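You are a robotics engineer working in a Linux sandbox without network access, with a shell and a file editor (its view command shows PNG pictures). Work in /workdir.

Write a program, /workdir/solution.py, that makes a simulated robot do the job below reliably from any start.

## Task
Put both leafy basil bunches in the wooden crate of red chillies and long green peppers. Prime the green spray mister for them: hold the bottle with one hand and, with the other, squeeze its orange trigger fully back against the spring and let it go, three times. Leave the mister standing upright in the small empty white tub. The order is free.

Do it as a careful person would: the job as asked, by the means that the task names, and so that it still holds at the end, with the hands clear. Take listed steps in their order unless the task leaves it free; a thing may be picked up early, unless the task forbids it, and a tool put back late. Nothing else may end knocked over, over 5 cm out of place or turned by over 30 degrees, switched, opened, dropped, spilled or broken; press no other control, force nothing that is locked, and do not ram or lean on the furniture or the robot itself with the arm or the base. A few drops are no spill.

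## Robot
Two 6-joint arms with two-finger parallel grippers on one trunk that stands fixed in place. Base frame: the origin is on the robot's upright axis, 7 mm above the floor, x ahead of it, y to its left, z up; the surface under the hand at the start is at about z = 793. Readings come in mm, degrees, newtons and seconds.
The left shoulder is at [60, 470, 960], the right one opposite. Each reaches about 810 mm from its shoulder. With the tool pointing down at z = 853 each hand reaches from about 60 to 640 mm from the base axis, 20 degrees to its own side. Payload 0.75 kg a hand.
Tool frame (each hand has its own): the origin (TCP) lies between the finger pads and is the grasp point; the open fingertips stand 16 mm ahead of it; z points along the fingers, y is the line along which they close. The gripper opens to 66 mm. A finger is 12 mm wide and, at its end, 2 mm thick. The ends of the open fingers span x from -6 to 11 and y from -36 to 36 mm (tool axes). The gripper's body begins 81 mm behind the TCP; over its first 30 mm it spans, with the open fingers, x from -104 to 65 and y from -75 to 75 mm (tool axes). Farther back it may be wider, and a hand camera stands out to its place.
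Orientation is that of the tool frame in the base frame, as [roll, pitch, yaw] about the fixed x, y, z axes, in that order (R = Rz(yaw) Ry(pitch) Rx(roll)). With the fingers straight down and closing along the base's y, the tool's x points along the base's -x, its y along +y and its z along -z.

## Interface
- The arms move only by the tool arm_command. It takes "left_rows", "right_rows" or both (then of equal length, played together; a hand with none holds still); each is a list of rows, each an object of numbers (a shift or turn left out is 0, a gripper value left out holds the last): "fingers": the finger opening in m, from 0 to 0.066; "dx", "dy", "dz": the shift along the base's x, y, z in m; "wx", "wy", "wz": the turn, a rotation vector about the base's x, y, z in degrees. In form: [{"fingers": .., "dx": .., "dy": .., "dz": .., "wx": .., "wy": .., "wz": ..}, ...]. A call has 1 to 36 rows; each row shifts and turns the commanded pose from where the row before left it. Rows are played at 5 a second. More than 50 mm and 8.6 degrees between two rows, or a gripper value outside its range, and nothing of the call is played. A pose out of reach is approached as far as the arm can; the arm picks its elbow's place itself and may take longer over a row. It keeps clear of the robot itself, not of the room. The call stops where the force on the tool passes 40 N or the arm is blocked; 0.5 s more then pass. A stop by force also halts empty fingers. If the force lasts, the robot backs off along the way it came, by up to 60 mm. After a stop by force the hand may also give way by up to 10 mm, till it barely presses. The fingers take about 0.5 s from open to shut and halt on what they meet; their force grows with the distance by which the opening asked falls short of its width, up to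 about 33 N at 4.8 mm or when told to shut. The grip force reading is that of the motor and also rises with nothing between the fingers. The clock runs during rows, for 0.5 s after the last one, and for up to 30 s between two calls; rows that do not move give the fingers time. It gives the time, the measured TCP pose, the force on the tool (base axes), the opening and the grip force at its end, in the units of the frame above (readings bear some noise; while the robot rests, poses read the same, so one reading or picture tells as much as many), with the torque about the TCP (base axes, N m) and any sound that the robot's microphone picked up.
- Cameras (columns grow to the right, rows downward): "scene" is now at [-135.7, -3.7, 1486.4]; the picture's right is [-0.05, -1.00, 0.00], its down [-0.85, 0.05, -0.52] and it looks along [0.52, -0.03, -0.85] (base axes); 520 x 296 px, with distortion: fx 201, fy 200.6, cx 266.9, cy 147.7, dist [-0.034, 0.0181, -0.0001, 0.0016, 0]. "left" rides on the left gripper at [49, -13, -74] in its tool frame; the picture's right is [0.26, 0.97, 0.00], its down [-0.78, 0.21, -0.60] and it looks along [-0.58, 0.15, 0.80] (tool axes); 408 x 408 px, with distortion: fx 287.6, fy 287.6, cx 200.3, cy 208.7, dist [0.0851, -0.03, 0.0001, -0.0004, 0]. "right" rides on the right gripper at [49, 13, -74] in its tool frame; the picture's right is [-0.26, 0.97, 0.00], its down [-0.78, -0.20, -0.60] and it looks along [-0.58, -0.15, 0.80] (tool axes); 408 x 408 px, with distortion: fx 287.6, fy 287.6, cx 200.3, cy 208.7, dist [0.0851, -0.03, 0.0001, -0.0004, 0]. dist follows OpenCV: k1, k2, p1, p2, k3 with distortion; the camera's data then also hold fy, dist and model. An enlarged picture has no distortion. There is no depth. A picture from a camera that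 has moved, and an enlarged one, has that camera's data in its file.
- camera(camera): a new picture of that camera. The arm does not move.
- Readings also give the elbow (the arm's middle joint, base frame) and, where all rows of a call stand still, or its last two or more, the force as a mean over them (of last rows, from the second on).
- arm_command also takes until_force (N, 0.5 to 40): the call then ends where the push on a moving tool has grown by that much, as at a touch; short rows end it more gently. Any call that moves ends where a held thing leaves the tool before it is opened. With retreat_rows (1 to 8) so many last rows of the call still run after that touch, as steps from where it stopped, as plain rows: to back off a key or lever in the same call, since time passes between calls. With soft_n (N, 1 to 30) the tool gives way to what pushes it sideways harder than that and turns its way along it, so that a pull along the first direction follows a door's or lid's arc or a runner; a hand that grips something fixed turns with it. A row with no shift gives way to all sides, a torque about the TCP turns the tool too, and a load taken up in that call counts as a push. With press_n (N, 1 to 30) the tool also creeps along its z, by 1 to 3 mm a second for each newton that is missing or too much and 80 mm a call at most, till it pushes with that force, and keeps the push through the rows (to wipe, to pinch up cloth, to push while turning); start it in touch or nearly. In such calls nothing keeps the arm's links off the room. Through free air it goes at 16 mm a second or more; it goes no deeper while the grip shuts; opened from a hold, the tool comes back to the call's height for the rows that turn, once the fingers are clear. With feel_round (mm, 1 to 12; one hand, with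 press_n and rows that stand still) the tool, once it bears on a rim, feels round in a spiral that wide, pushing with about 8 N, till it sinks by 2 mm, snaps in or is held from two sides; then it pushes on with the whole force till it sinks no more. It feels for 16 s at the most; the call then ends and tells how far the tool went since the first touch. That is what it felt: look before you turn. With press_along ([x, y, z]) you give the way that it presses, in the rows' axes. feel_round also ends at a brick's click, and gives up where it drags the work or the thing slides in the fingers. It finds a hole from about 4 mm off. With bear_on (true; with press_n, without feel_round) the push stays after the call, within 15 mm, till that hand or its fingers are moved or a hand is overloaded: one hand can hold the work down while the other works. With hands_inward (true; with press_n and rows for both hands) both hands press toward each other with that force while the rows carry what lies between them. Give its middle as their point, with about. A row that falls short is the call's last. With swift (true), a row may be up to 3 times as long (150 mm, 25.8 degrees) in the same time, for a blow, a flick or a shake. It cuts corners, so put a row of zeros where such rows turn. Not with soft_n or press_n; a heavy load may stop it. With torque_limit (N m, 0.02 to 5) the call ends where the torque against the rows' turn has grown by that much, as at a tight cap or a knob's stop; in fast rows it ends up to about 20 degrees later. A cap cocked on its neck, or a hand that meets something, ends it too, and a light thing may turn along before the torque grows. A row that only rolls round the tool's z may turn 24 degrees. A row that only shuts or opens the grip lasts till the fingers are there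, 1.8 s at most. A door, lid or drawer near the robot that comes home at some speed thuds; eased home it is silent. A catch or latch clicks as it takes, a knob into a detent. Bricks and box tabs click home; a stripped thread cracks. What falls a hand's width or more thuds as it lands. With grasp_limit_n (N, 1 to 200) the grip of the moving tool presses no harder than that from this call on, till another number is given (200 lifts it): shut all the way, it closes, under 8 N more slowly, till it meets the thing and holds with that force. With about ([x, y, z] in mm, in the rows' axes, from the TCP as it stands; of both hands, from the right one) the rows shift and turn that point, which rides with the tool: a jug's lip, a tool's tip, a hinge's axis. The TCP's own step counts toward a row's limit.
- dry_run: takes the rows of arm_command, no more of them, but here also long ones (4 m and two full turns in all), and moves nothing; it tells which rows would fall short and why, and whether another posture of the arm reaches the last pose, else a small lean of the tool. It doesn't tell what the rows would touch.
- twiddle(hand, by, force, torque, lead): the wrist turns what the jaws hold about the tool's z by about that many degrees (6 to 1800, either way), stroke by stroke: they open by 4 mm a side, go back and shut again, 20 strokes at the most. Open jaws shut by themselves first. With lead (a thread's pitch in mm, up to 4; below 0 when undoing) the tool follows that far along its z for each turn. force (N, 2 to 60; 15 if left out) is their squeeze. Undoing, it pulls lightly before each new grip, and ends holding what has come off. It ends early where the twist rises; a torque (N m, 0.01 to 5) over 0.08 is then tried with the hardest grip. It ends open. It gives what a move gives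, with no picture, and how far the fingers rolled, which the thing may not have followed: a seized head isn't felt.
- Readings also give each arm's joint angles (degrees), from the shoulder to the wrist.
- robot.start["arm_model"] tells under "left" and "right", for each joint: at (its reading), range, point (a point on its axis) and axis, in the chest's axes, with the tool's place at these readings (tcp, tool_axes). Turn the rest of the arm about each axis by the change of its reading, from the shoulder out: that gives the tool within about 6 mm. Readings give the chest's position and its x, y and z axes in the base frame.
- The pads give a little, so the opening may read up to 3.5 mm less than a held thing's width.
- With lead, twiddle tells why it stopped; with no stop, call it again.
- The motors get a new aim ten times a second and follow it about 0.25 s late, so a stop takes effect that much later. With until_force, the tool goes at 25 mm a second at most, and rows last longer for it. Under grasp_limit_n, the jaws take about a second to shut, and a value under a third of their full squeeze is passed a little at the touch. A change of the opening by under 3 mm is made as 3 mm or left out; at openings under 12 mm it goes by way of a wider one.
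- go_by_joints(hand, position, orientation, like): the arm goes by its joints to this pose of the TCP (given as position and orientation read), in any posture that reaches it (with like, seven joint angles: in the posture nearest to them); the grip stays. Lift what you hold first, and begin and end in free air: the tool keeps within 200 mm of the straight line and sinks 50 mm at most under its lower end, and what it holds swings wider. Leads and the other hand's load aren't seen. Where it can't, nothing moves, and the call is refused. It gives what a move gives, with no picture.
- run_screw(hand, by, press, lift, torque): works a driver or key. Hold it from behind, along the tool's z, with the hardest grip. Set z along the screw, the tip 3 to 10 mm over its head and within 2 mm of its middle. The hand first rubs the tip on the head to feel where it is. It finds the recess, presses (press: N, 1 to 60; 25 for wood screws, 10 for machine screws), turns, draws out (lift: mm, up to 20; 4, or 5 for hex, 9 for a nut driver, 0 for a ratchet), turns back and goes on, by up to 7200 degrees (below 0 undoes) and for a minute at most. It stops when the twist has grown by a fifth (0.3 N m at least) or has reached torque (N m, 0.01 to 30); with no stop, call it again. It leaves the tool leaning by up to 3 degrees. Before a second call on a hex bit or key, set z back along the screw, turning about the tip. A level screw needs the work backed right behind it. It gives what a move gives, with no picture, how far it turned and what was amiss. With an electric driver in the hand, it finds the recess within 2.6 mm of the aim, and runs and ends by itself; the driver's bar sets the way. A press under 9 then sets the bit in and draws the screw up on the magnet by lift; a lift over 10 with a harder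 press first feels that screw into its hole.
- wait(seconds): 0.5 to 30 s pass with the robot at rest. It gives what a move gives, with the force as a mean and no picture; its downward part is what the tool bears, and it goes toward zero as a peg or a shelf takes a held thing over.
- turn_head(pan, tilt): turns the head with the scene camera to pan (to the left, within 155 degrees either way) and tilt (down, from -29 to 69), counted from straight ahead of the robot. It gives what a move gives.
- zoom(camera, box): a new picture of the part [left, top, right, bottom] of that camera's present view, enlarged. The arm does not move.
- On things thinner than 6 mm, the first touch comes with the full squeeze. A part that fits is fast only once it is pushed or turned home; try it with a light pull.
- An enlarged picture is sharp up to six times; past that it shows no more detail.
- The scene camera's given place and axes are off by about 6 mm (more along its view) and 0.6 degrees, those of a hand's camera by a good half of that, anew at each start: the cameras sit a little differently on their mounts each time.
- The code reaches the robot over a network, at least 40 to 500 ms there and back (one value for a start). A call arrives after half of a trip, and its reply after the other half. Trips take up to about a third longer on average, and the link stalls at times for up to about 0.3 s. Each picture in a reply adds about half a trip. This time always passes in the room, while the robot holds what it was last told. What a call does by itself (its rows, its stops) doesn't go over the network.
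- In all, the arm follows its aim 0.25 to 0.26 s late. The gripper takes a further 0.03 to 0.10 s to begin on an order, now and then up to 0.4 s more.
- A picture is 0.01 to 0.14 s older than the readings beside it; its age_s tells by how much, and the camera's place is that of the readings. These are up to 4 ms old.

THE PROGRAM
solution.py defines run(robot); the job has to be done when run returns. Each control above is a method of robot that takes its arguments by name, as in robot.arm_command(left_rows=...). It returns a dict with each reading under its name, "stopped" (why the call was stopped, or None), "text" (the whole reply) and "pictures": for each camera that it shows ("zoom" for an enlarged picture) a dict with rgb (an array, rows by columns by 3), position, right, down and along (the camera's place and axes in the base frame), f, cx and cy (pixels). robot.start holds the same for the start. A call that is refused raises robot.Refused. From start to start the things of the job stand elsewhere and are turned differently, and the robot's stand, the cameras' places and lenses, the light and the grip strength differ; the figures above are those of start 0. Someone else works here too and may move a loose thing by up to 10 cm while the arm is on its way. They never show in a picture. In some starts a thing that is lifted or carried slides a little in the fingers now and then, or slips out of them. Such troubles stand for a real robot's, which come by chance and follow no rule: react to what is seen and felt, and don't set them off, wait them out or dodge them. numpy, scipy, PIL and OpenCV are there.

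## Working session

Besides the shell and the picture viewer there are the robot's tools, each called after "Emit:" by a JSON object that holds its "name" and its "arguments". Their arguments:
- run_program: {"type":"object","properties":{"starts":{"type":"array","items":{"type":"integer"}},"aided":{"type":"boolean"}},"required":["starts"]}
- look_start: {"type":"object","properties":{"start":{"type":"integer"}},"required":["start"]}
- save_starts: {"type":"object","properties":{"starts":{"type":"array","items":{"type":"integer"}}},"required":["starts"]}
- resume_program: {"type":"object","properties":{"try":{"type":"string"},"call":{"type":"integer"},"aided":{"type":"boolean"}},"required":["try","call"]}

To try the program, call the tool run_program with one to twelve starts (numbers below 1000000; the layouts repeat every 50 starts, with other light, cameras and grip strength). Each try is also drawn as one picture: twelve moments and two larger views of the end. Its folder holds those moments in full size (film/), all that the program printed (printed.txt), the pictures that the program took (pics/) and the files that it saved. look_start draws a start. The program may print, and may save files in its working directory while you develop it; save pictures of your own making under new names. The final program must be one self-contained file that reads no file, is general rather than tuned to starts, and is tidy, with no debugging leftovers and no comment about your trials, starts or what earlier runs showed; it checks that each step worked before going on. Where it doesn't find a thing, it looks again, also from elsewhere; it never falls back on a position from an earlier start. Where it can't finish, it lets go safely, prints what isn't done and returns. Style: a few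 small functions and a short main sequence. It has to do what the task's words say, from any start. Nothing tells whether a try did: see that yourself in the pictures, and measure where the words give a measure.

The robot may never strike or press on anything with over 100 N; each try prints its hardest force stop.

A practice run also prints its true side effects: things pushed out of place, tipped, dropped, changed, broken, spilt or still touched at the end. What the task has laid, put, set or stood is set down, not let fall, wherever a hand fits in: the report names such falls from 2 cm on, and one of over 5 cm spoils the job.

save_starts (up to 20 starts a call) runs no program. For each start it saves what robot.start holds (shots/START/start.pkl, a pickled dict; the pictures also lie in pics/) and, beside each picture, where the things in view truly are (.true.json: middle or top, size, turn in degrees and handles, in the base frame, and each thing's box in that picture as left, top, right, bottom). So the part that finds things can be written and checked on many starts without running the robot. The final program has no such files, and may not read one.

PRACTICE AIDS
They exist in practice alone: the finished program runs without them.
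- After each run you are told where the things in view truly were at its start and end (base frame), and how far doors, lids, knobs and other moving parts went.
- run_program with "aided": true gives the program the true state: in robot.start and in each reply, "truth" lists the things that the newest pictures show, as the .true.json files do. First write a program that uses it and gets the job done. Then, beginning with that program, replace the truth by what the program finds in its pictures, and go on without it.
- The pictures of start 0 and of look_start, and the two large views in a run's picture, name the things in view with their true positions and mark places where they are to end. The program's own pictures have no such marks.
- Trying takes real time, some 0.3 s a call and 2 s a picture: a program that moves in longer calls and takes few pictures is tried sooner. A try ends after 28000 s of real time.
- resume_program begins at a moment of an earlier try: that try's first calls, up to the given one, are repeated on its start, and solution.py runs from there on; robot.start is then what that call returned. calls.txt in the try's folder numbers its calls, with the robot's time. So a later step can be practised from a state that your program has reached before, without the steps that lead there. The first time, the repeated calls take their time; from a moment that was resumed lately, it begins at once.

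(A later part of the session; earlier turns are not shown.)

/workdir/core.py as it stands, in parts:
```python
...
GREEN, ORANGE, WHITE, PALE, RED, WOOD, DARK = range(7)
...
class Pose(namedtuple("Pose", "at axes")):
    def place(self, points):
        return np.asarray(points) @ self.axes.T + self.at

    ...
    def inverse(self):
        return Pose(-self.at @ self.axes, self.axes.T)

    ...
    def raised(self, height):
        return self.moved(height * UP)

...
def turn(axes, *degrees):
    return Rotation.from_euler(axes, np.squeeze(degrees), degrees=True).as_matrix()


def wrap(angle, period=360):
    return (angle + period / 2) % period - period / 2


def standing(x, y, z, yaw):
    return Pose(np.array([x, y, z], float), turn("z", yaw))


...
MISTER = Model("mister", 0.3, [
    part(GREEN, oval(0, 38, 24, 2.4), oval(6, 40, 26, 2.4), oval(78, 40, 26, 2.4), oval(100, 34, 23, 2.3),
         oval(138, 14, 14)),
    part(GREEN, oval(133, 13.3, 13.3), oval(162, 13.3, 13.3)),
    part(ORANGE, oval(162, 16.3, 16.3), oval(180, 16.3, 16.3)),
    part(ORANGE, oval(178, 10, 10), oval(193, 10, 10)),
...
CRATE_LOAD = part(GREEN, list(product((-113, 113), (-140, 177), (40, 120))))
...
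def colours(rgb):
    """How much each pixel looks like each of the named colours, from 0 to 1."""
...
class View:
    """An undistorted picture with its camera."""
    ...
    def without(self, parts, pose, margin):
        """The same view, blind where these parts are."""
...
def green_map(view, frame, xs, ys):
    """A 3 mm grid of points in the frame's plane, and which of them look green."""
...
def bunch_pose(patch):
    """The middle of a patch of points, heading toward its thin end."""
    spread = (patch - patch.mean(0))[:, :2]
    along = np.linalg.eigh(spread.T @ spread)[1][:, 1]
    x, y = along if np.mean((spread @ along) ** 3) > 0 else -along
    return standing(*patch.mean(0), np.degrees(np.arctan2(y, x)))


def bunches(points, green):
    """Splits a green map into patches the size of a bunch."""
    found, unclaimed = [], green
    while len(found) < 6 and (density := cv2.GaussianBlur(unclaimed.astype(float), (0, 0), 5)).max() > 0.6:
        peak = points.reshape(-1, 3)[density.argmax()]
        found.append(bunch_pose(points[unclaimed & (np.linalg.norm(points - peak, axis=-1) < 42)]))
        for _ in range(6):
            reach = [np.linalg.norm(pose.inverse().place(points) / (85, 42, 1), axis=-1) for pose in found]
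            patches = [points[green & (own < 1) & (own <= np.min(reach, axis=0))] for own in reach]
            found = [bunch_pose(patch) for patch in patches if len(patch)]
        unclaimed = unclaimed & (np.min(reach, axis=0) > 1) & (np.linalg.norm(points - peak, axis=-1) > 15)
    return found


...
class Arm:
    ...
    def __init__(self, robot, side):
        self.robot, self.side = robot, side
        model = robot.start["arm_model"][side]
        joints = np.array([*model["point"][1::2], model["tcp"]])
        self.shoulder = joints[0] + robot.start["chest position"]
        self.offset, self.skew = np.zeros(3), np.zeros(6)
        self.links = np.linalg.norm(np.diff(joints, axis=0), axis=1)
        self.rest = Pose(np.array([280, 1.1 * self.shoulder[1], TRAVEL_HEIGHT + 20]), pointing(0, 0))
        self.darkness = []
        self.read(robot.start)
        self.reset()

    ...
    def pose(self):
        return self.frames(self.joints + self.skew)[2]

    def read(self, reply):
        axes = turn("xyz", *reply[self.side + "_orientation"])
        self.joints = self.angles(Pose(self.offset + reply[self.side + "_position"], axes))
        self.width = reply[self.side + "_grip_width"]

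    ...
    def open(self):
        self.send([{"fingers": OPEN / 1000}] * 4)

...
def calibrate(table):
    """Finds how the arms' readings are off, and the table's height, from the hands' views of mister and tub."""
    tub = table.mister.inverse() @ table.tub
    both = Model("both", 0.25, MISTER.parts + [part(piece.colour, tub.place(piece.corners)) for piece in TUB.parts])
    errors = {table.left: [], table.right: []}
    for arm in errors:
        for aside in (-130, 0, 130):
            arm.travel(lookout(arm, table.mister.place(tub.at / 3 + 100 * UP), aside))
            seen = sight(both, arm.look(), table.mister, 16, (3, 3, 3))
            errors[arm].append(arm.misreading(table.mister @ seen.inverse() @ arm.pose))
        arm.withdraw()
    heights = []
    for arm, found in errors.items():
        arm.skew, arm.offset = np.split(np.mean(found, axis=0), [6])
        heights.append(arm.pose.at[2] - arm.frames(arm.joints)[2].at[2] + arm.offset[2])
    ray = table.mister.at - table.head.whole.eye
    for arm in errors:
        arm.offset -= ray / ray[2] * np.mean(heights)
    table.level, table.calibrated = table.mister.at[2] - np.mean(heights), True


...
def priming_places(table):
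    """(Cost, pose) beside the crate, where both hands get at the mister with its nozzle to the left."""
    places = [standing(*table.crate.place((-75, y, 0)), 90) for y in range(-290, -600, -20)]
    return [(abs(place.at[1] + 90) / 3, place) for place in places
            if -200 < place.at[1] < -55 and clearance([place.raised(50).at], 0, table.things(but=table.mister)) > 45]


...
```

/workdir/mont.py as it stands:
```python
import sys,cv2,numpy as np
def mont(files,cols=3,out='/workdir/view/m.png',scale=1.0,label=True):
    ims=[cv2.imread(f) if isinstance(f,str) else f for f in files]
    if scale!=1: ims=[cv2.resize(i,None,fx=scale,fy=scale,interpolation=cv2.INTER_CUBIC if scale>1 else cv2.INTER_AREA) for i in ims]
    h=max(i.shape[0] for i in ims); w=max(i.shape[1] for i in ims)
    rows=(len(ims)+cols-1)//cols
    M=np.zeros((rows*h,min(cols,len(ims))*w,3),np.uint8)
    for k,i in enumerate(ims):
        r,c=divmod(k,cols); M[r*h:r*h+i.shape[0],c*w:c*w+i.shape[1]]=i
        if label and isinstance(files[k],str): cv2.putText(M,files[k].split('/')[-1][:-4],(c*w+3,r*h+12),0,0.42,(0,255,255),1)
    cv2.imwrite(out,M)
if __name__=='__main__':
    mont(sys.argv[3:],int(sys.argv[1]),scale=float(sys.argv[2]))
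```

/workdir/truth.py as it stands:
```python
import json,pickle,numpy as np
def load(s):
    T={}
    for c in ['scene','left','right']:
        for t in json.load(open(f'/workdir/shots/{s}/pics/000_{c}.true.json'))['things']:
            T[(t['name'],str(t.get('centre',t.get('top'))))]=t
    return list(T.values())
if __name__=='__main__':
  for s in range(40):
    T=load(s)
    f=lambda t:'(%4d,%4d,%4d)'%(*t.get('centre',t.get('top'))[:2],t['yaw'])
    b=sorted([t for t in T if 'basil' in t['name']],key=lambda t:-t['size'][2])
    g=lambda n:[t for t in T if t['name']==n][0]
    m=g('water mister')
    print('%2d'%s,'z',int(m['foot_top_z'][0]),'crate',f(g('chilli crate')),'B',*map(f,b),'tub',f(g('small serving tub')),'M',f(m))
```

```bash
cd /workdir && cat dev.py; cat tr.sh; cat show.py; cat mk.sh
```

```text
# ================= development hooks
import pickle as _pk, time as _tm, traceback as _tb
np.set_printoptions(precision=0, suppress=True, linewidth=200)
_L = dict(views=[], fits=[], moves=[], basil=[]); _T = {}; _S = dict(n=0, t=0); _out = open('trace.txt', 'w')
def _p(*a): print('[%d %.0fs]' % (_S['n'], _S['t']), *a, file=_out, flush=True)
def _note(r):
    for t in r.get('truth') or []:
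        k = t['name']
        if k == 'basil bunch': k += str(int(t['size'][0]))
        if 'top' in t: k += ' top'
        if any(w in k for w in ('basil', 'mister', 'tub', 'chilli crate')): _T[k] = t
    _S['t'] = r.get('time_s', _S['t'])
    if 'left_ft_force' in r: _S['r'] = r
class _R:
    def __init__(s, r): s.r = r; s.start = r.start; s.Refused = r.Refused; _note(r.start)
    def __getattr__(s, n):
        def f(**k):
            r = getattr(s.r, n)(**k); _S['n'] += 1; _note(r)
            for c, p in (r.get('pictures') or {}).items():
                p['id'] = len(_L['views']); _L['views'].append((_S['n'], k.get('camera'), p, dict(_T)))
            h = [l for l in r['text'].split('\n') if 'heard' in l]
            if h or r.get('stopped'): _p('   !!', h, r.get('stopped'))
            return r
        return f
_vi = View.__init__
def _v(s, p): _vi(s, p); s.id = p.get('id')
View.__init__ = _v
def _true(name):
    try:
        if name == 'mister':
            t = _T['water mister']; R = turn('z', t['yaw'] + 180)
            return Pose(np.array([*t['centre'][:2], t['foot_top_z'][0]]) - 10 * R[:, 0], R), t['tilt'], 360
        if name == 'tub':
            t = _T['small serving tub top']; return standing(*t['top'][:2], t['top'][2] - 3, t['yaw']), 0, 180
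        if name != 'crate': return _true('mister') if name == 'both' else None
        t = _T['chilli crate']; return standing(*t['centre'][:2], t['foot_top_z'][0], t['yaw'] + 93), 0, 180
    except KeyError: return None
_fit = fit; _last = []
def fit(model, view, guess, *a):
    r = _fit(model, view, guess, *a)
    if model.name == 'fingers': _S['cal'] = (np.round((r[0].at - guess.at) @ guess.axes, 1).tolist(), round(r[1], 2))
    else: _last.append(r)
    return r
_bf = best_fit
def best_fit(model, view, guesses, *a):
    _last.clear(); r = _bf(model, view, guesses, *a); pose, sc = max(_last, key=lambda f: f[1]); t = _true(model.name)
    if r is not None: pose = r
    cam = _L['views'][view.id][1]
    _p('   fit', model.name, cam, 'v%d' % view.id, '%.2f' % sc, pose.at, 'yaw %.0f tilt %.0f' % (pose.yaw, pose.tilt), 'moved', pose.at - guesses[0].at,
       *(('ERR', pose.at - t[0].at, '%.0f' % wrap(pose.yaw - t[0].yaw, t[2]), 'ttilt', t[1]) if t else ()), _S.get('cal') if cam != 'scene' else '')
    _L['fits'].append((view.id, model.name, tuple(pose), sc, (view.eye, view.axes), tuple(guesses[0]), a, [tuple(p) for p in model.parts])); return r
_ba = Table.basil
def _basil(s, view, *a):
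    r = _ba(s, view, *a); o = []
    for b in r:
        o += ['|', b.at, '%.0f' % b.yaw]
        ts = [t for k, t in _T.items() if 'basil' in k]
        if ts:
            t = min(ts, key=lambda t: np.linalg.norm(t['centre'][:2] - b.at[:2]))
            o += ['ERR', ((b.at - t['centre']) @ turn('z', t['yaw']))[:2], '%.0f' % wrap(b.yaw - t['yaw']), int(t['size'][0])]
    _p('   basil v%d' % view.id, *o); _L['basil'].append((view.id, [tuple(b) for b in r], (view.eye, view.axes))); return r
Table.basil = _basil
_fo = Arm.follow
def _follow(s, *w, **k):
    p0 = s.pose; h0 = s.heading
    try: _fo(s, *w, **k)
    finally: _L['moves'].append((_S['n'], s.side, tuple(p0), tuple(w[-1]), tuple(s.pose), s.angles(p0), s.angles(w[-1]), s.angles(s.pose), h0, s.heading, 'start' in k, s.width, _S['r'][s.side + '_ft_force'], _S['r'][s.side + '_ft_torque'], tuple(s.command)))
Arm.follow = _follow
def _wrap(owner, name, after=None):
    get = (lambda: globals()[name]) if owner is None else (lambda: getattr(owner, name))
    f = get()
    def g(*a, **k):
        if not after: _p(name)
        r = f(*a, **k)
        if after: _p('  ', name, *after(r, *a))
        return r
    g.__name__ = name
    if owner is None: globals()[name] = g
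    else: setattr(owner, name, g)
for _n in ('calibrate', 'move_basil', 'bring_mister', 'prime', 'stand_in_tub', 'stand_up', 'clear_mister'):
    if _n in globals(): _wrap(None, _n)
_wrap(Arm, 'shut', lambda r, s, *a: (s.side, 'w', s.width, s.pose.at, 'lean %.0f' % (180 - s.pose.tilt), 'q', s.angles(s.pose)))
_wrap(Arm, 'open', lambda r, s, *a: (s.side, s.pose.at))
_wrap(Arm, 'set_down', lambda r, s, *a: (r, s.pose.at, 'w', s.width))
_wrap(Arm, 'misreading', lambda r, s, *a: (s.side, np.round(r[3:], 1).tolist()))
_wrap(Table, 'count_packed', lambda r, s, *a: (s.covers[-1], s.packed, 'level %.0f' % s.level))
_wrap(None, 'plan_carry', lambda r, t, *a: ('lean %.0f' % (180 - r[0].tilt), 'q', t.right.angles(r[1][0] @ r[0]), t.right.angles(r[1][-1] @ r[0]), r[1][8].at, r[1][-1].at, '%.0f' % r[1][-1].yaw))
_run = run
def run(robot):
    t0 = _tm.process_time()
    def pr(*a): _p('PRINT', *a); _bp(*a)
    import builtins; _bp = builtins.print
    globals()['print'] = lambda *a, **k: _bp(*a, **k) if k else pr(*a)
    try: _run(_R(robot))
    except Exception: _p(_tb.format_exc()); _bp(_tb.format_exc()[-600:])
    finally:
        _p('END cpu %.0f' % (_tm.process_time() - t0)); _pk.dump(_L, open('log.pkl', 'wb'))
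# tr.sh RUN [grep pattern]
grep -E "${2:-.}" $(ls -d runs/*$1 | tail -1)/trace.txt | sed 's/\.\([] ]\)/\1/g; s/  */ /g; s/\[ /[/g; s/ttilt 0//; s/(the readings.*//' | cut -c1-170
"""show.py RUN [view ids]: draw the fits of a run"""
import sys,pickle,glob
from core import *
from mont import mont
MOD=dict(mister=MISTER,tub=TUB,crate=CRATE)
def draw(view,model,pose,im):
    for c,p,n in outline(model,pose,view,2):
        for u in view.pixels(pose.place(p)):
            if abs(u).max()<5000: cv2.circle(im,tuple((u*16).round().astype(int)),12,[(255,0,255),(255,255,0),(0,0,255),(0,255,255),(0,255,0),(255,0,0),(0,0,255)][c],-1,cv2.LINE_AA,4)
def load(run): return pickle.load(open(sorted(glob.glob(f'/workdir/runs/*{run}/log.pkl'))[-1],'rb'))
def pic(L,i):
    n,c,p,T=L['views'][i]; v=View(p); im=np.ascontiguousarray(v.rgb[...,::-1])
    for f in L['fits']:
        if f[0]==i: v.eye,v.axes=f[4]; draw(v,Model('',0,[Part(*p) for p in f[7]]),Pose(*f[2]),im)
    for j,bs,eye in L['basil']:
        if j==i:
            v.eye,v.axes=eye
            for b in bs:
                b=Pose(*b).raised(33)
                for a in ((50,0,0),(0,33,0)):
                    u=v.pixels(b.place([a,-np.array(a)])).astype(int); cv2.line(im,tuple(u[0]),tuple(u[1]),(0,0,255),1); a[0] and cv2.circle(im,tuple(u[0]),4,(0,0,255),1)
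    cv2.putText(im,f'v{i} #{n} {c}',(3,14),0,.5,(0,255,255),1); return im
if __name__=='__main__':
    L=load(sys.argv[1]); a=sys.argv[2:]
    ids=[i for i,v in enumerate(L['views']) if (v[1]=='scene')==(a[0]=='scene')] if a[0] in('hand','scene') else [int(x) for x in a]
    ims=[pic(L,i) for i in ids]; w=max(i.shape[1] for i in ims); cols=min(len(ims),3 if len(ims)<7 else 4 if len(ims)<13 else 6)
    mont(ims,cols,scale=min(1,1500/cols/w))
cat core.py dev.py > solution.py && python3 -c "import ast;ast.parse(open('solution.py').read())"
```

```bash
cd /workdir && sh tr.sh 012_start26 | cut -c1-220 | head -150
```

```text
[7 8s] fit crate scene v1 0.31 [388 110 800] yaw -0 tilt 0 moved [-0 -6 -0] ERR [11 -12 5] -0  
[7 8s] fit mister scene v1 0.59 [421 -406 800] yaw -13 tilt 0 moved [-2 -2 -0] ERR [11 -4 5] 1  
[7 8s] fit tub scene v1 0.55 [450 -287 800] yaw 87 tilt 0 moved [2 -3 -0] ERR [8 -4 5] 0  
[7 8s] fit tomato scene v1 0.57 [448 -110 799] yaw -1 tilt 0 moved [1 -2 -1] 
[7 8s] basil v1 | [298 -141 800] 173 ERR [-16 2] -2 113 | [289 -212 800] -12 ERR [-16 0] -9 112
[8 8s] count_packed [288 9] 0 level 800
[8 8s] calibrate
[11 19s] fit both left v3 0.47 [419 -415 790] yaw -15 tilt 2 moved [-2 -9 -10] ERR [9 -13 -5] -1  ([4.7, 3.6, -12.5], 0.43)
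[11 19s] misreading left [-0.8, -0.3, -2.3, 3.8, 9.0, 11.4]
[14 24s] fit both left v4 0.48 [410 -402 790] yaw -16 tilt 2 moved [-11 4 -10] ERR [-0 -1 -5] -2  ([-0.1, 0.9, 0.6], 0.35)
[14 24s] misreading left [-0.4, -0.4, -2.6, 5.2, -1.4, 5.5]
[17 29s] fit both left v5 0.50 [406 -396 785] yaw -15 tilt 2 moved [-15 9 -15] ERR [-4 5 -10] -1  ([0.1, 0.9, -0.0], 0.37)
[17 29s] misreading left [-1.2, -0.9, -2.2, 8.4, 2.8, 0.1]
[22 40s] fit both right v6 0.55 [387 -423 782] yaw -13 tilt 5 moved [-34 -17 -18] ERR [-23 -21 -13] 1  ([0.8, -0.9, -2.3], 0.29)
[22 40s] misreading right [4.3, -1.2, 0.5, 7.4, -13.2, 1.3]
[25 46s] fit both right v7 0.49 [412 -433 799] yaw -14 tilt 5 moved [-9 -27 -1] ERR [2 -31 4] 0  ([0.5, -0.6, -2.2], 0.33)
[25 46s] misreading right [4.2, -1.4, 0.6, 7.0, -13.4, -0.3]
[28 52s] fit both right v8 0.50 [436 -419 819] yaw -14 tilt 4 moved [15 -13 19] ERR [26 -18 24] 0  ([-0.0, -0.7, -2.0], 0.35)
[28 52s] misreading right [4.0, -0.9, 0.7, 9.5, -12.6, -0.1]
[31 58s] fit crate scene v9 0.31 [390 109 797] yaw -0 tilt 0 moved [3 -1 0] ERR [13 -13 2] -0  
[31 58s] fit mister scene v9 0.59 [424 -408 797] yaw -13 tilt 0 moved [3 -2 0] ERR [14 -7 2] 1  
[31 58s] fit mister scene v9 0.59 [424 -408 796] yaw -13 tilt 0 moved [-2 -4 -0] ERR [14 -7 1] 1  
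[31 58s] fit tub scene v9 0.55 [453 -289 797] yaw 87 tilt 0 moved [3 -2 0] ERR [11 -6 2] -0  
[31 58s] fit tomato scene v9 0.56 [451 -111 796] yaw -1 tilt 0 moved [3 -1 -1] 
[31 58s] basil v9 | [291 -214 797] -12 ERR [-14 -1] -9 112 | [299 -142 797] 173 ERR [-18 2] -2 113
[32 58s] count_packed [288 9] 0 level 797
[32 58s] move_basil
[35 67s] basil v11 | [294 -217 797] -10 ERR [-10 -5] -7 112 | [290 -151 797] -177 ERR [-9 12] 8 113
[38 70s] basil v12 | [288 -189 797] 97 ERR [-18 23] 100 112
[38 70s] PRINT the basil is not where it was
[44 79s] fit crate scene v13 0.31 [390 109 797] yaw 0 tilt 0 moved [-0 -0 0] ERR [13 -13 2] 0  
[44 79s] fit mister scene v13 0.59 [424 -408 797] yaw -13 tilt 0 moved [-0 0 0] ERR [14 -6 2] 1  
[44 79s] fit tub scene v13 0.54 [453 -289 797] yaw 87 tilt 1 moved [0 -0 0] ERR [11 -6 2] -0  
[44 79s] fit tomato scene v13 0.56 [451 -111 796] yaw -1 tilt 0 moved [-0 -0 -1] 
[44 79s] basil v13 | [292 -214 796] -12 ERR [-13 -2] -9 112 | [300 -142 796] 173 ERR [-18 3] -2 113
[45 79s] count_packed [261 0] 0 level 797
[45 79s] move_basil
[48 91s] basil v15 | [302 -174 796] -109 ERR [-5 39] -106 112
[48 91s] PRINT the basil is not where it was
[55 105s] fit crate scene v16 0.31 [390 109 797] yaw 0 tilt 0 moved [0 0 0] ERR [13 -13 2] 0  
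[55 105s] fit mister scene v16 0.59 [424 -408 797] yaw -13 tilt 0 moved [0 -0 0] ERR [14 -7 2] 1  
[55 105s] fit tub scene v16 0.54 [453 -289 797] yaw 87 tilt 1 moved [0 -0 0] ERR [11 -6 2] -0  
[55 105s] fit tomato scene v16 0.56 [451 -111 796] yaw -1 tilt 1 moved [-0 0 -1] 
[55 105s] basil v16 | [292 -214 795] -11 ERR [-13 -2] -8 112 | [300 -142 795] 173 ERR [-19 3] -2 113
[56 105s] count_packed [324 0] 0 level 797
[56 105s] move_basil
[59 112s] basil v18 | [288 -197 795] 117 ERR [-18 16] 120 112
[63 118s] basil v19 | [293 -213 795] -7 ERR [-12 -1] -4 112 | [305 -144 795] -179 ERR [-24 4] 6 113
[68 128s] shut right w 57.2 [293 -212 822] lean 15 q [44 23 116 21 34 34]
[73 139s] open right [435 31 883]
[79 150s] fit crate scene v20 0.31 [390 109 796] yaw 0 tilt 0 moved [0 -0 -0] ERR [13 -13 1] 0  
[79 150s] fit mister scene v20 0.59 [424 -408 797] yaw -13 tilt 0 moved [0 -0 0] ERR [14 -7 2] 1  
[79 150s] fit tub scene v20 0.55 [453 -289 797] yaw 87 tilt 1 moved [-0 -0 0] ERR [11 -6 2] -0  
[79 150s] fit tomato scene v20 0.56 [451 -111 796] yaw -0 tilt 1 moved [-0 0 -1] 
[79 150s] basil v20 | [301 -142 795] 173 ERR [-19 3] -2 113
[80 150s] count_packed [4464 18] 1 level 797
[80 150s] move_basil
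[83 157s] basil v22 | [301 -144 795] 178 ERR [-19 4] 3 113
[85 158s] basil v23 | [304 -144 795] 180 ERR [-23 4] 5 113
[91 166s] shut right w 51.9 [301 -144 821] lean 8 q [53 33 98 8 44 48]
[95 177s] open right [344 29 874]
[101 188s] fit crate scene v24 0.31 [389 109 796] yaw 0 tilt 0 moved [-1 0 -0] ERR [12 -13 1] 0  
[101 188s] fit mister scene v24 0.59 [424 -408 796] yaw -13 tilt 0 moved [-0 -0 -0] ERR [14 -7 1] 1  
[101 188s] fit tub scene v24 0.55 [453 -289 797] yaw 86 tilt 1 moved [-0 -0 0] ERR [11 -6 2] -1  
[101 188s] fit tomato scene v24 0.57 [451 -111 796] yaw -0 tilt 1 moved [-0 -0 -1] 
[101 188s] basil v24
[102 188s] count_packed [4482 4653] 2 level 797
[102 188s] bring_mister
[102 188s] plan_carry lean 0 q [12 12 84 0 84 25] [51 17 78 0 85 -39] [314 -408 818] [314 -181 816] 90
[105 192s] fit mister right v26 0.57 [424 -407 795] yaw -13 tilt 1 moved [0 1 -1] ERR [14 -6 0] 1  ([0.4, 0.2, -1.9], 0.41)
[108 195s] fit mister right v27 0.63 [424 -406 796] yaw -13 tilt 0 moved [-0 1 0] ERR [14 -4 1] 1  ([0.2, -0.2, -2.3], 0.39)
[112 201s] shut right w 23.8 [424 -404 1002] lean 1 q [13 13 87 -1 80 26]
[115 210s] fit mister scene v28 0.58 [308 -185 800] yaw 89 tilt 1 moved [-2 -4 -15] ERR [5 -5 6] 1 ttilt 1 
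[118 213s] set_down None [314 -177 1023] w 23.8
[119 214s] open right [314 -177 1013]
[126 223s] fit crate scene v29 0.31 [389 110 796] yaw 0 tilt 1 moved [-0 0 -0] ERR [12 -12 1] 0  
[126 223s] fit mister scene v29 0.01 [422 -404 796] yaw -12 tilt 0 moved [-2 5 -0] ERR [120 -223 1] -101  
[126 223s] fit mister scene v29 0.53 [311 -185 797] yaw 90 tilt 0 moved [6 -5 0] ERR [9 -4 2] 1  
[126 223s] fit tub scene v29 0.52 [453 -290 797] yaw 88 tilt 1 moved [-0 -1 -0] ERR [11 -7 2] 1  
[126 223s] fit tomato scene v29 0.55 [451 -111 796] yaw -1 tilt 1 moved [-0 0 -1] 
[126 223s] basil v29
[127 223s] count_packed [4527 4635] 2 level 797
[127 223s] prime
[130 234s] fit mister right v31 0.58 [308 -191 793] yaw 90 tilt 1 moved [-4 -6 -4] ERR [6 -10 -2] 1  ([0.4, -0.1, -2.5], 0.4)
[132 238s] fit mister right v32 0.66 [309 -189 790] yaw 91 tilt 1 moved [1 2 -3] ERR [7 -8 -5] 2  ([0.3, 0.2, -2.1], 0.39)
[137 245s] shut right w 42.0 [310 -194 900] lean 72 q [23 26 128 101 64 27]
[141 257s] fit mister left v33 0.58 [309 -178 796] yaw 88 tilt 1 moved [-2 7 -1] ERR [6 3 1] -1  ([-0.2, 1.2, 1.0], 0.32)
[144 260s] fit mister left v34 0.59 [309 -177 796] yaw 88 tilt 1 moved [-0 1 -0] ERR [6 4 1] -1  ([-0.4, 1.0, 1.6], 0.21)
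[146 263s] fit mister left v35 0.56 [308 -177 796] yaw 88 tilt 1 moved [-0 0 0] ERR [6 4 1] -1  ([0.0, 1.0, 1.4], 0.19)
[157 277s] !! ['heard: click'] None
[157 277s] shut left w 51.5 [305 -167 965] lean 69 q [-84 70 25 70 67 92]
[158 278s] open left [309 -164 965]
[159 280s] !! ['heard: click'] None
[159 280s] shut left w 51.5 [305 -167 965] lean 70 q [-84 70 26 70 67 92]
[160 282s] open left [309 -164 964]
[161 283s] !! ['heard: click'] None
[161 283s] shut left w 50.5 [305 -167 964] lean 69 q [-84 71 25 70 67 92]
[162 285s] open left [309 -164 959]
[177 311s] open right [311 -193 901]
[184 323s] fit crate scene v36 0.31 [389 109 796] yaw 0 tilt 1 moved [-0 -0 -0] ERR [12 -13 1] 0  
[184 323s] fit mister scene v36 0.54 [312 -181 797] yaw 92 tilt 1 moved [0 4 0] ERR [9 -5 2] -0  
[184 323s] fit tub scene v36 0.48 [452 -290 797] yaw 89 tilt 1 moved [-1 0 0] ERR [10 -7 2] 2  
[184 323s] fit tomato scene v36 0.55 [451 -111 796] yaw 1 tilt 1 moved [-0 0 -0] 
[184 323s] basil v36
[185 323s] count_packed [4572 4662] 2 level 797
[185 323s] stand_in_tub
[185 323s] plan_carry lean 0 q [52 17 65 0 98 140] [27 26 53 0 101 118] [382 -235 882] [452 -290 882] 89
[188 330s] fit mister right v38 0.61 [309 -178 794] yaw 93 tilt 1 moved [-3 2 -2] ERR [6 -2 -1] 1  ([-0.0, 0.5, -1.7], 0.39)
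[190 333s] fit mister right v39 0.61 [310 -178 795] yaw 92 tilt 0 moved [2 0 1] ERR [8 -2 0] 0  ([0.3, -0.3, -2.0], 0.39)
[194 339s] shut right w 23.8 [310 -179 1000] lean 0 q [52 17 82 0 80 140]
[197 346s] fit mister scene v40 0.52 [450 -294 885] yaw 88 tilt 1 moved [-2 -4 4] ERR [9 -4 3] -1  
[197 346s] fit tub scene v40 0.51 [452 -289 798] yaw 87 tilt 1 moved [-0 1 1] ERR [10 -6 3] 0  
[199 349s] fit mister scene v41 0.51 [453 -289 885] yaw 89 tilt 0 moved [-2 -4 4] ERR [9 -2 2] -1 ttilt 1 
[199 349s] fit tub scene v41 0.50 [451 -289 797] yaw 87 tilt 1 moved [-0 -0 -0] ERR [9 -6 2] -0  
[204 356s] set_down None [455 -287 1004] w 23.8
[205 358s] open right [455 -287 1001]
[211 368s] fit crate scene v42 0.31 [390 109 796] yaw 0 tilt 1 moved [1 -0 -0] ERR [13 -13 1] 0  
[211 368s] fit mister scene v42 0.02 [300 -183 796] yaw 91 tilt 1 moved [-11 -2 -0] ERR [-140 103 -3] 2  
[211 368s] fit mister scene v42 0.50 [456 -292 797] yaw 87 tilt 0 moved [-2 0 0] ERR [15 -6 -2] -2  
[211 368s] fit tub scene v42 0.46 [453 -289 797] yaw 87 tilt 2 moved [1 0 1] ERR [11 -6 2] -0  
[211 368s] fit tomato scene v42 0.58 [451 -111 796] yaw 2 tilt 1 moved [-0 -0 -1] 
[211 368s] basil v42
[212 368s] count_packed [4545 4626] 2 level 797
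[212 368s] END cpu 38
```

```bash
cd /workdir && python3 show.py 012_start26 11 12 15 18 19 22
```

```text
(no output)
```

View /workdir/view/m.png

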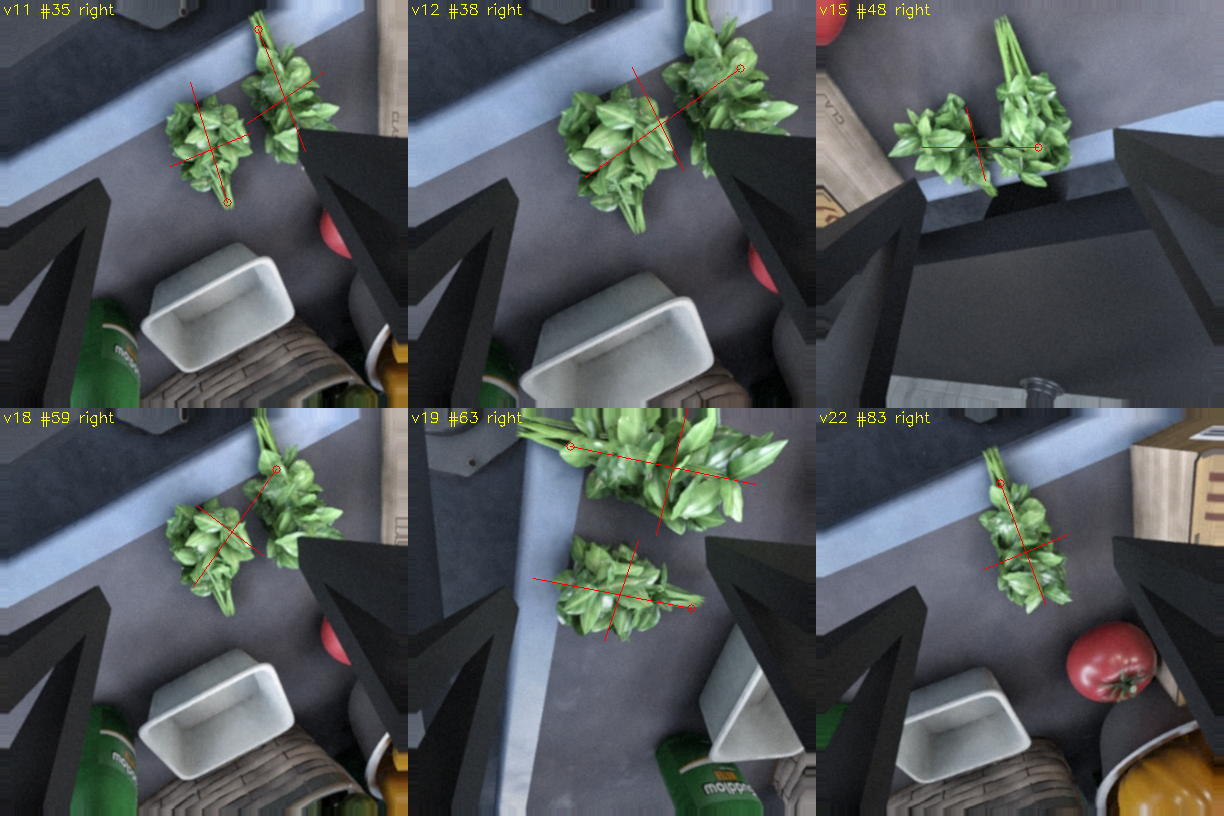

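```bash
cd /workdir && python3 truth.py | head -45 | cut -c1-200; ls runs/009_start1; python3 - <<'E'
import pickle
L=pickle.load(open('runs/009_start1/log.pkl','rb'))
print(type(L), len(L))
x=L[0] if isinstance(L,list) else L
print(type(x), x.keys() if hasattr(x,'keys') else [type(i) for i in x])
E
```

```text
 0 z 793 crate ( 377, 231, -92) B ( 318, -17,  -2) ( 293,-118, -89) tub ( 455,-172, -92) M ( 400,-306, -42)
 1 z 805 crate ( 459, 258, -93) B ( 391,  13,  -3) ( 387, -76,  -3) tub ( 540,-250, 174) M ( 372,-163, -21)
 2 z 808 crate ( 396, 316, -92) B ( 333,  70,  -3) ( 295, -30,-154) tub ( 467, -88, -93) M ( 339,-161, -68)
 3 z 793 crate ( 372, 254, -85) B ( 340,   2,   5) ( 348, -87,   5) tub ( 507,-192,   8) M ( 374,-199, 110)
 4 z 810 crate ( 366, 248, -89) B ( 319,  -3,   1) ( 283,-108, -81) tub ( 463,-151, -89) M ( 405,-295, 158)
 5 z 793 crate ( 408, 322, -85) B ( 378,  69,   5) ( 386, -20,   5) tub ( 532, -68, -85) M ( 458,-258,-146)
 6 z 807 crate ( 367, 152, -92) B ( 305, -95,  -2) ( 310,-225,-169) tub ( 440,-252, -92) M ( 327,-395, -94)
 7 z 791 crate ( 387, 182, -93) B ( 322, -65,  -3) ( 310,-237,  43) tub ( 441,-237,  85) M ( 368,-382, 140)
 8 z 808 crate ( 365, 366, -87) B ( 325, 114,   3) ( 346, -20,  -2) tub ( 445,-145,  31) M ( 293,-184, 103)
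 9 z 807 crate ( 408, 328, -93) B ( 343,  81,  -3) ( 306, -38, 172) tub ( 505,-112,  86) M ( 342,-230,-143)
10 z 794 crate ( 464, 322, -97) B ( 383,  81,  -7) ( 383, -76,  68) tub ( 506, -85, -97) M ( 403,-199, -14)
11 z 799 crate ( 400, 337, -84) B ( 373,  84,   6) ( 382,  -5,   6) tub ( 528, -53, -84) M ( 425,-134, -68)
12 z 791 crate ( 439, 360, -95) B ( 366, 116,  -5) ( 344, -75, 112) tub ( 495, -58,-102) M ( 357,-218,-151)
13 z 803 crate ( 414, 301, -93) B ( 347,  56,  -3) ( 346, -81, 157) tub ( 480,-103, -93) M ( 442,-252,  92)
14 z 810 crate ( 449, 253, -95) B ( 375,   9,  -5) ( 367, -80,  -5) tub ( 502,-154, -95) M ( 506,-288, 160)
15 z 807 crate ( 451, 384, -97) B ( 343, 135,  -6) ( 324,  13,  96) tub ( 505, -28, -11) M ( 404,-137, -19)
16 z 805 crate ( 394, 208, -94) B ( 325, -37,  -4) ( 342,-183,-138) tub ( 468,-321,  84) M ( 307,-305, -31)
17 z 791 crate ( 356, 164, -89) B ( 307, -86,   1) ( 272,-193,  54) tub ( 450,-235, -89) M ( 331,-392,-116)
18 z 807 crate ( 380, 268, -86) B ( 346,  16,   4) ( 362,-116,  16) tub ( 506,-133,  94) M ( 451,-286, -79)
19 z 791 crate ( 359, 230, -90) B ( 308, -20,   0) ( 288,-178,  16) tub ( 450,-170, -90) M ( 264,-301,  65)
20 z 803 crate ( 335, 230, -88) B ( 255, -37,  90) ( 288,-169,-141) tub ( 441,-230,-109) M ( 286,-349, -71)
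21 z 807 crate ( 473, 248, -97) B ( 393,   7,  -7) ( 350,-171, -12) tub ( 522,-182, -20) M ( 521,-299, 171)
22 z 803 crate ( 367, 211, -89) B ( 263, -49, -87) ( 323,-164,-174) tub ( 461,-188, -89) M ( 415,-355, 124)
23 z 790 crate ( 469, 300, -86) B ( 435,  48,   4) ( 432,-119, 110) tub ( 588, -78,   2) M ( 474,-242, 146)
24 z 800 crate ( 488, 338, -96) B ( 380,  94, 165) ( 365, -64,  -6) tub ( 529, -88,  99) M ( 506,-223,  15)
25 z 804 crate ( 373, 358, -87) B ( 332, 107,   3) ( 337,  17,   3) tub ( 509, -53, -94) M ( 327,-179,  25)
26 z 795 crate ( 377, 122, -93) B ( 282,-138, 175) ( 305,-213,  -3) tub ( 442,-283, -93) M ( 420,-404, 166)
27 z 803 crate ( 338, 148, -89) B ( 289,-102,   1) ( 291,-203, -92) tub ( 433,-251, -89) M ( 347,-430,  -8)
28 z 800 crate ( 412, 308, -84) B ( 364,  42, 101) ( 398, -65,  14) tub ( 539, -82, -84) M ( 460,-242, -97)
29 z 798 crate ( 366, 191, -86) B ( 295, -75,-172) ( 338,-150,   4) tub ( 476,-248,   8) M ( 358,-401, -85)
30 z 807 crate ( 438, 260, -95) B ( 362,  17,  -5) ( 345, -98,  77) tub ( 489,-147, -95) M ( 385,-268, 172)
31 z 794 crate ( 362, 306, -83) B ( 340,  53,   7) ( 302, -54, -84) tub ( 458,-117,   4) M ( 420,-262,-101)
32 z 793 crate ( 392, 219, -91) B ( 333, -28,  -2) ( 320,-166, 176) tub ( 470,-183, -92) M ( 448,-324,  57)
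33 z 807 crate ( 405, 292, -94) B ( 336,  47,  -4) ( 304, -24, 177) tub ( 485,-185,  93) M ( 284,-192, 163)
34 z 804 crate ( 334, 215, -89) B ( 287, -35,   1) ( 289,-124,   1) tub ( 446,-226, -86) M ( 313,-359, 139)
35 z 805 crate ( 365, 361, -86) B ( 328, 109,   4) ( 314, -16, 118) tub ( 478, -33, -86) M ( 313,-192,  27)
36 z 809 crate ( 380, 315, -84) B ( 353,  62,   6) ( 374, -65,  14) tub ( 509, -74, -84) M ( 532,-221, 177)
37 z 795 crate ( 434, 287, -96) B ( 356,  45,  -6) ( 308, -92, 174) tub ( 480,-120, -96) M ( 392,-252,  15)
38 z 808 crate ( 453, 356, -94) B ( 384, 111,  -4) ( 350,   8,   2) tub ( 493,-123,-178) M ( 404,-249,  10)
39 z 795 crate ( 362, 188, -90) B ( 282, -89,  42) ( 290,-251, 112) tub ( 430,-259, -85) M ( 287,-397,  96)
calls.txt
film
film.png
jl.pkl
log.pkl
pics
printed.txt
solution.py
<class 'list'> 5
<class 'tuple'> [<class 'str'>, <class 'dict'>, <class 'dict'>, <class 'dict'>]
```

```bash
cd /workdir && python3 - <<'E'
import pickle
L=pickle.load(open('runs/009_start1/log.pkl','rb'))
for x in L: print(x[0], list(x[1].keys()), x[1]['rgb'].shape, list(x[2].keys())[:8], list(x[3].keys())[:5])
E
cat truth.py; ls shots/0 shots/0/pics
```

```text
scene ['position', 'right', 'down', 'along', 'f', 'cx', 'cy', 'fy', 'dist', 'model', 'age_s', 'rgb'] (296, 520, 3) ['basil bunch113', 'chilli crate', 'basil bunch112', 'water mister', 'water mister trigger', 'small serving tub top', 'red chilli', 'small serving tub'] ['stopped', 'text', 'time_s', 'left_position', 'left_orientation']
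scenez ['position', 'right', 'down', 'along', 'f', 'cx', 'cy', 'age_s', 'rgb'] (295, 520, 3) ['basil bunch113', 'chilli crate', 'basil bunch112', 'water mister', 'water mister trigger', 'small serving tub top', 'red chilli', 'small serving tub'] ['stopped', 'text', 'time_s', 'left_position', 'left_orientation']
scenez ['position', 'right', 'down', 'along', 'f', 'cx', 'cy', 'age_s', 'rgb'] (295, 520, 3) ['basil bunch113', 'chilli crate', 'basil bunch112', 'water mister', 'water mister trigger', 'small serving tub top', 'red chilli', 'small serving tub'] ['stopped', 'text', 'time_s', 'left_position', 'left_orientation']
scenez ['position', 'right', 'down', 'along', 'f', 'cx', 'cy', 'age_s', 'rgb'] (295, 520, 3) ['basil bunch113', 'chilli crate', 'basil bunch112', 'water mister', 'water mister trigger', 'small serving tub top', 'red chilli', 'small serving tub'] ['stopped', 'text', 'time_s', 'left_position', 'left_orientation']
scenez ['position', 'right', 'down', 'along', 'f', 'cx', 'cy', 'age_s', 'rgb'] (295, 520, 3) ['basil bunch113', 'chilli crate', 'basil bunch112', 'water mister', 'water mister trigger', 'small serving tub top', 'red chilli', 'small serving tub'] ['stopped', 'text', 'time_s', 'left_position', 'left_orientation']
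import json,pickle,numpy as np
def load(s):
    T={}
    for c in ['scene','left','right']:
        for t in json.load(open(f'/workdir/shots/{s}/pics/000_{c}.true.json'))['things']:
            T[(t['name'],str(t.get('centre',t.get('top'))))]=t
    return list(T.values())
if __name__=='__main__':
  for s in range(40):
    T=load(s)
    f=lambda t:'(%4d,%4d,%4d)'%(*t.get('centre',t.get('top'))[:2],t['yaw'])
    b=sorted([t for t in T if 'basil' in t['name']],key=lambda t:-t['size'][2])
    g=lambda n:[t for t in T if t['name']==n][0]
    m=g('water mister')
    print('%2d'%s,'z',int(m['foot_top_z'][0]),'crate',f(g('chilli crate')),'B',*map(f,b),'tub',f(g('small serving tub')),'M',f(m))
shots/0:
pics
start.pkl

shots/0/pics:
000_left.json
000_left.png
000_left.true.json
000_right.json
000_right.png
000_right.true.json
000_scene.json
000_scene.png
000_scene.true.json
```

```bash
cd /workdir && cat > tb.py <<'E'
"""collect basil green maps with truth -> gm.pkl"""
import glob,pickle,json
from core import *
import truth
def poses(T):
    t=T['water mister']; R=turn('z',t['yaw']+180); m=Pose(np.array([*t['centre'][:2],t['foot_top_z'][0]])-10*R[:,0],R)
    t=T['chilli crate']; c=standing(*t['centre'][:2],t['foot_top_z'][0],t['yaw']+93)
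    b=[standing(*t['centre'],t['yaw']) for k,t in T.items() if 'basil' in k]
    return c,m,[p for p in b if c.inverse().place(p.at)[1]<-190]
out=[]
def add(name,v,T):
    c,m,b=poses(T)
    v=v.without([CRATE_LOAD],c,12).without(MISTER.parts,m,16)
    if b: out.append((name,*green_map(v,c.raised(33),(-220,130),(-800,400)),[tuple(p) for p in b]))
for s in range(40):
    T={t['name']+(str(i) if 'basil' in t['name'] else ''):t for i,t in enumerate(truth.load(s)) if 'centre' in t}
    add(f's{s}',View(pickle.load(open(f'shots/{s}/start.pkl','rb'))['pictures']['scene']),T)
for f in sorted(glob.glob('runs/009_*/log.pkl')):
    for i,x in enumerate(pickle.load(open(f,'rb'))[1:2]): add(f[9:-8]+f'z{i}',View(x[1]),x[2])
for f in sorted(glob.glob('runs/0[1-9]*/log.pkl')):
    L=pickle.load(open(f,'rb'))
    for j,bs,eye in L['basil']:
        n,c,p,T=L['views'][j]; v=View(p); v.eye,v.axes=eye
        if 'chilli crate' in T: add(f[5:-8]+f' {c[0]}{j}',v,T)
pickle.dump(out,open('gm.pkl','wb')); print(len(out))
E
python3 tb.py
cat > tb2.py <<'E'
import pickle,sys
from core import *
import core
from mont import mont
def new(points, green):
    found, unclaimed = [], green
    while len(found) < 6 and (density := cv2.GaussianBlur(unclaimed.astype(float), (0, 0), 5)).max() > 0.6:
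        away = np.linalg.norm(points - points.reshape(-1, 3)[density.argmax()], axis=-1)
        found.append(bunch_pose(points[unclaimed & (away < 42)]))
        unclaimed = unclaimed & (away > 45)
    for length in (45, 55, 65, 75, 85, 85):
        reach = [np.linalg.norm(pose.inverse().place(points) / (length, 42, 1), axis=-1) for pose in found]
        patches = [points[green & (own < 1) & (own <= np.min(reach, axis=0))] for own in reach]
        found = [bunch_pose(patch) for patch in patches if len(patch)]
    return found
G=pickle.load(open('gm.pkl','rb'))
for fn in (core.bunches,new):
    bad=[];ims=[]
    for name,pts,g,b in G:
        b=[Pose(*p) for p in b]; r=fn(pts,g)
        ok=len(r)==len(b) or (' l' in name or ' r' in name) and 0<len(r)<len(b)
        for p in r:
            t=min(b,key=p.distance); e=t.inverse().place(p.at)
            ok&= abs(e[0]+15)<25 and abs(e[1])<25 and abs(wrap(p.yaw-t.yaw,180))<30
        if not ok:
            bad.append(name); im=np.dstack([g*200]*3).astype(np.uint8); im=cv2.resize(im,None,fx=2,fy=2,interpolation=0)
            def px(q):
                i=np.unravel_index(np.linalg.norm((pts-q)[...,:2],axis=-1).argmin(),g.shape); return int(2*i[1]),int(2*i[0])
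            for ps,col in((r,(0,0,255)),(b,(255,0,0))):
                for p in ps: cv2.line(im,px(p.place((-50,0,0))),px(p.place((50,0,0))),col,1)
            im=im[150:450].copy(); cv2.putText(im,name,(3,14),0,.5,(0,255,255),1); ims.append(im)
    print(len(bad),bad)
mont(ims[:24],6)
E
python3 tb2.py
```

```text
Traceback (most recent call last):
  File "/workdir/tb.py", line 23, in <module>
    n,c,p,T=L['views'][j]; v=View(p); v.eye,v.axes=eye
                                      ^^^^^^^^^^^^
ValueError: too many values to unpack (expected 2)
Traceback (most recent call last):
  File "/workdir/tb2.py", line 16, in <module>
    G=pickle.load(open('gm.pkl','rb'))
                  ~~~~^^^^^^^^^^^^^^^
FileNotFoundError: [Errno 2] No such file or directory: 'gm.pkl'
```

View /workdir/view/m.png

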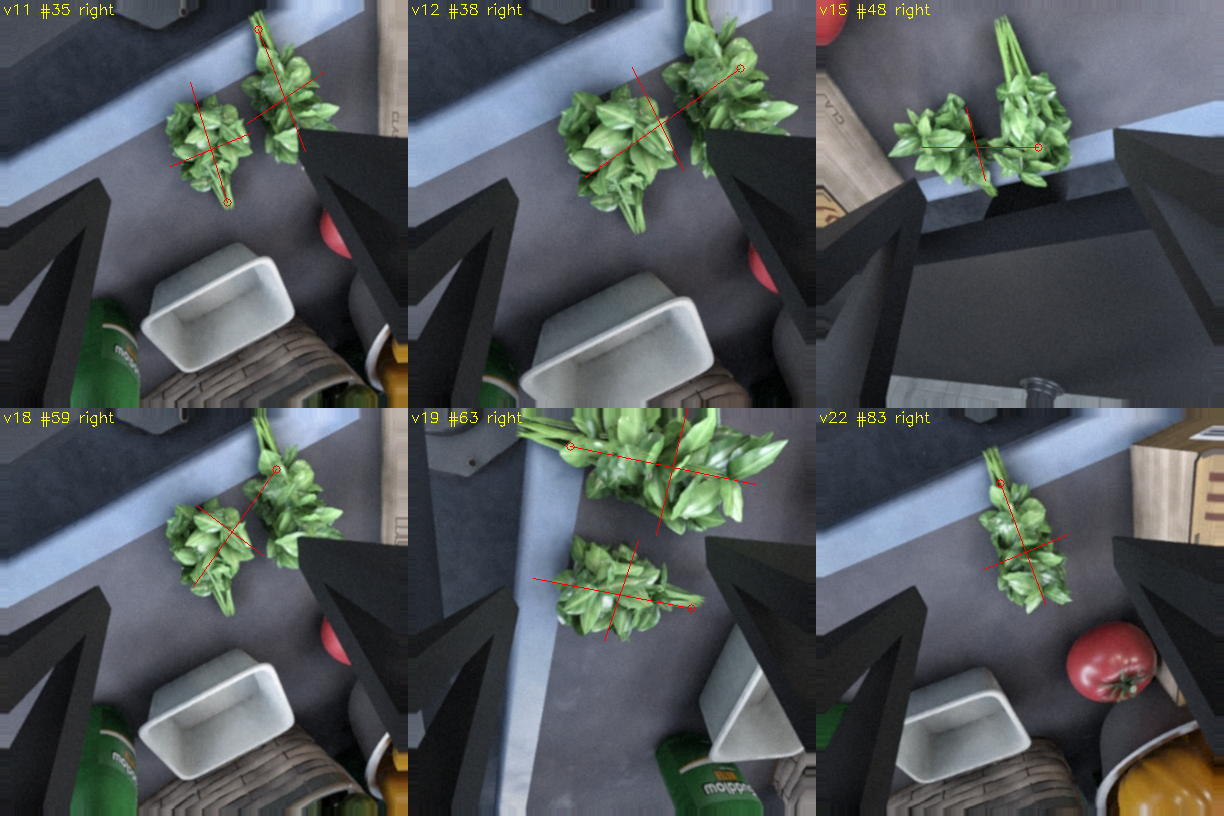

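```bash
cd /workdir && sed -i 's/v.eye,v.axes=eye$/v.eye,v.axes=eye if len(eye)==2 else (eye,v.axes)/' tb.py && python3 tb.py && python3 tb2.py
```

```text
106
7 ['s0', 's4', 's31', 'start31z0', '011_start23 r12', '012_start26 r12', '012_start26 r15']
3 ['011_start23 r12', '012_start26 r12', '012_start26 r15']
```

View /workdir/view/m.png

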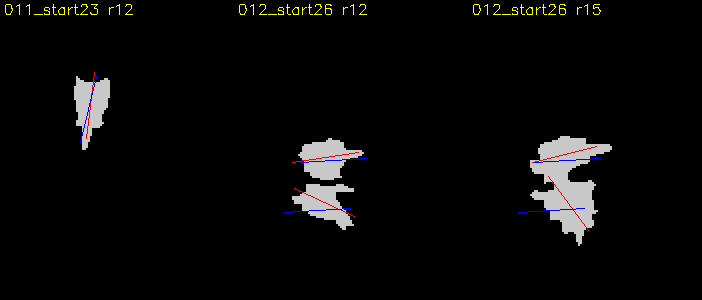

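```bash
cd /workdir && python3 - <<'E'
s=open('core.py').read()
a=s.index('        peak = points.reshape(-1, 3)'); b=s.index('    return found\n',a)
s=s[:a]+'''        away = np.linalg.norm(points - points.reshape(-1, 3)[density.argmax()], axis=-1)
        found.append(bunch_pose(points[unclaimed & (away < 42)]))
        unclaimed = unclaimed & (away > 45)
    for length in (45, 55, 65, 75, 85, 85):
        reach = [np.linalg.norm(pose.inverse().place(points) / (length, 42, 1), axis=-1) for pose in found]
        patches = [points[green & (own < 1) & (own <= np.min(reach, axis=0))] for own in reach]
        found = [bunch_pose(patch) for patch in patches if len(patch)]
'''+s[b:]
s=s.replace('''        self.darkness = []
''','''        self.darkness = [View(robot.start["pictures"][side]).colours[DARK]]
''')
s=s.replace("np.split(np.mean(found, axis=0), [6])","np.split(np.median(found, axis=0), [6])")
s=s.replace("range(-290, -600, -20)","range(-250, -600, -20)")
open('core.py','w').write(s)
E
sh mk.sh
```

```text
(no output)
```

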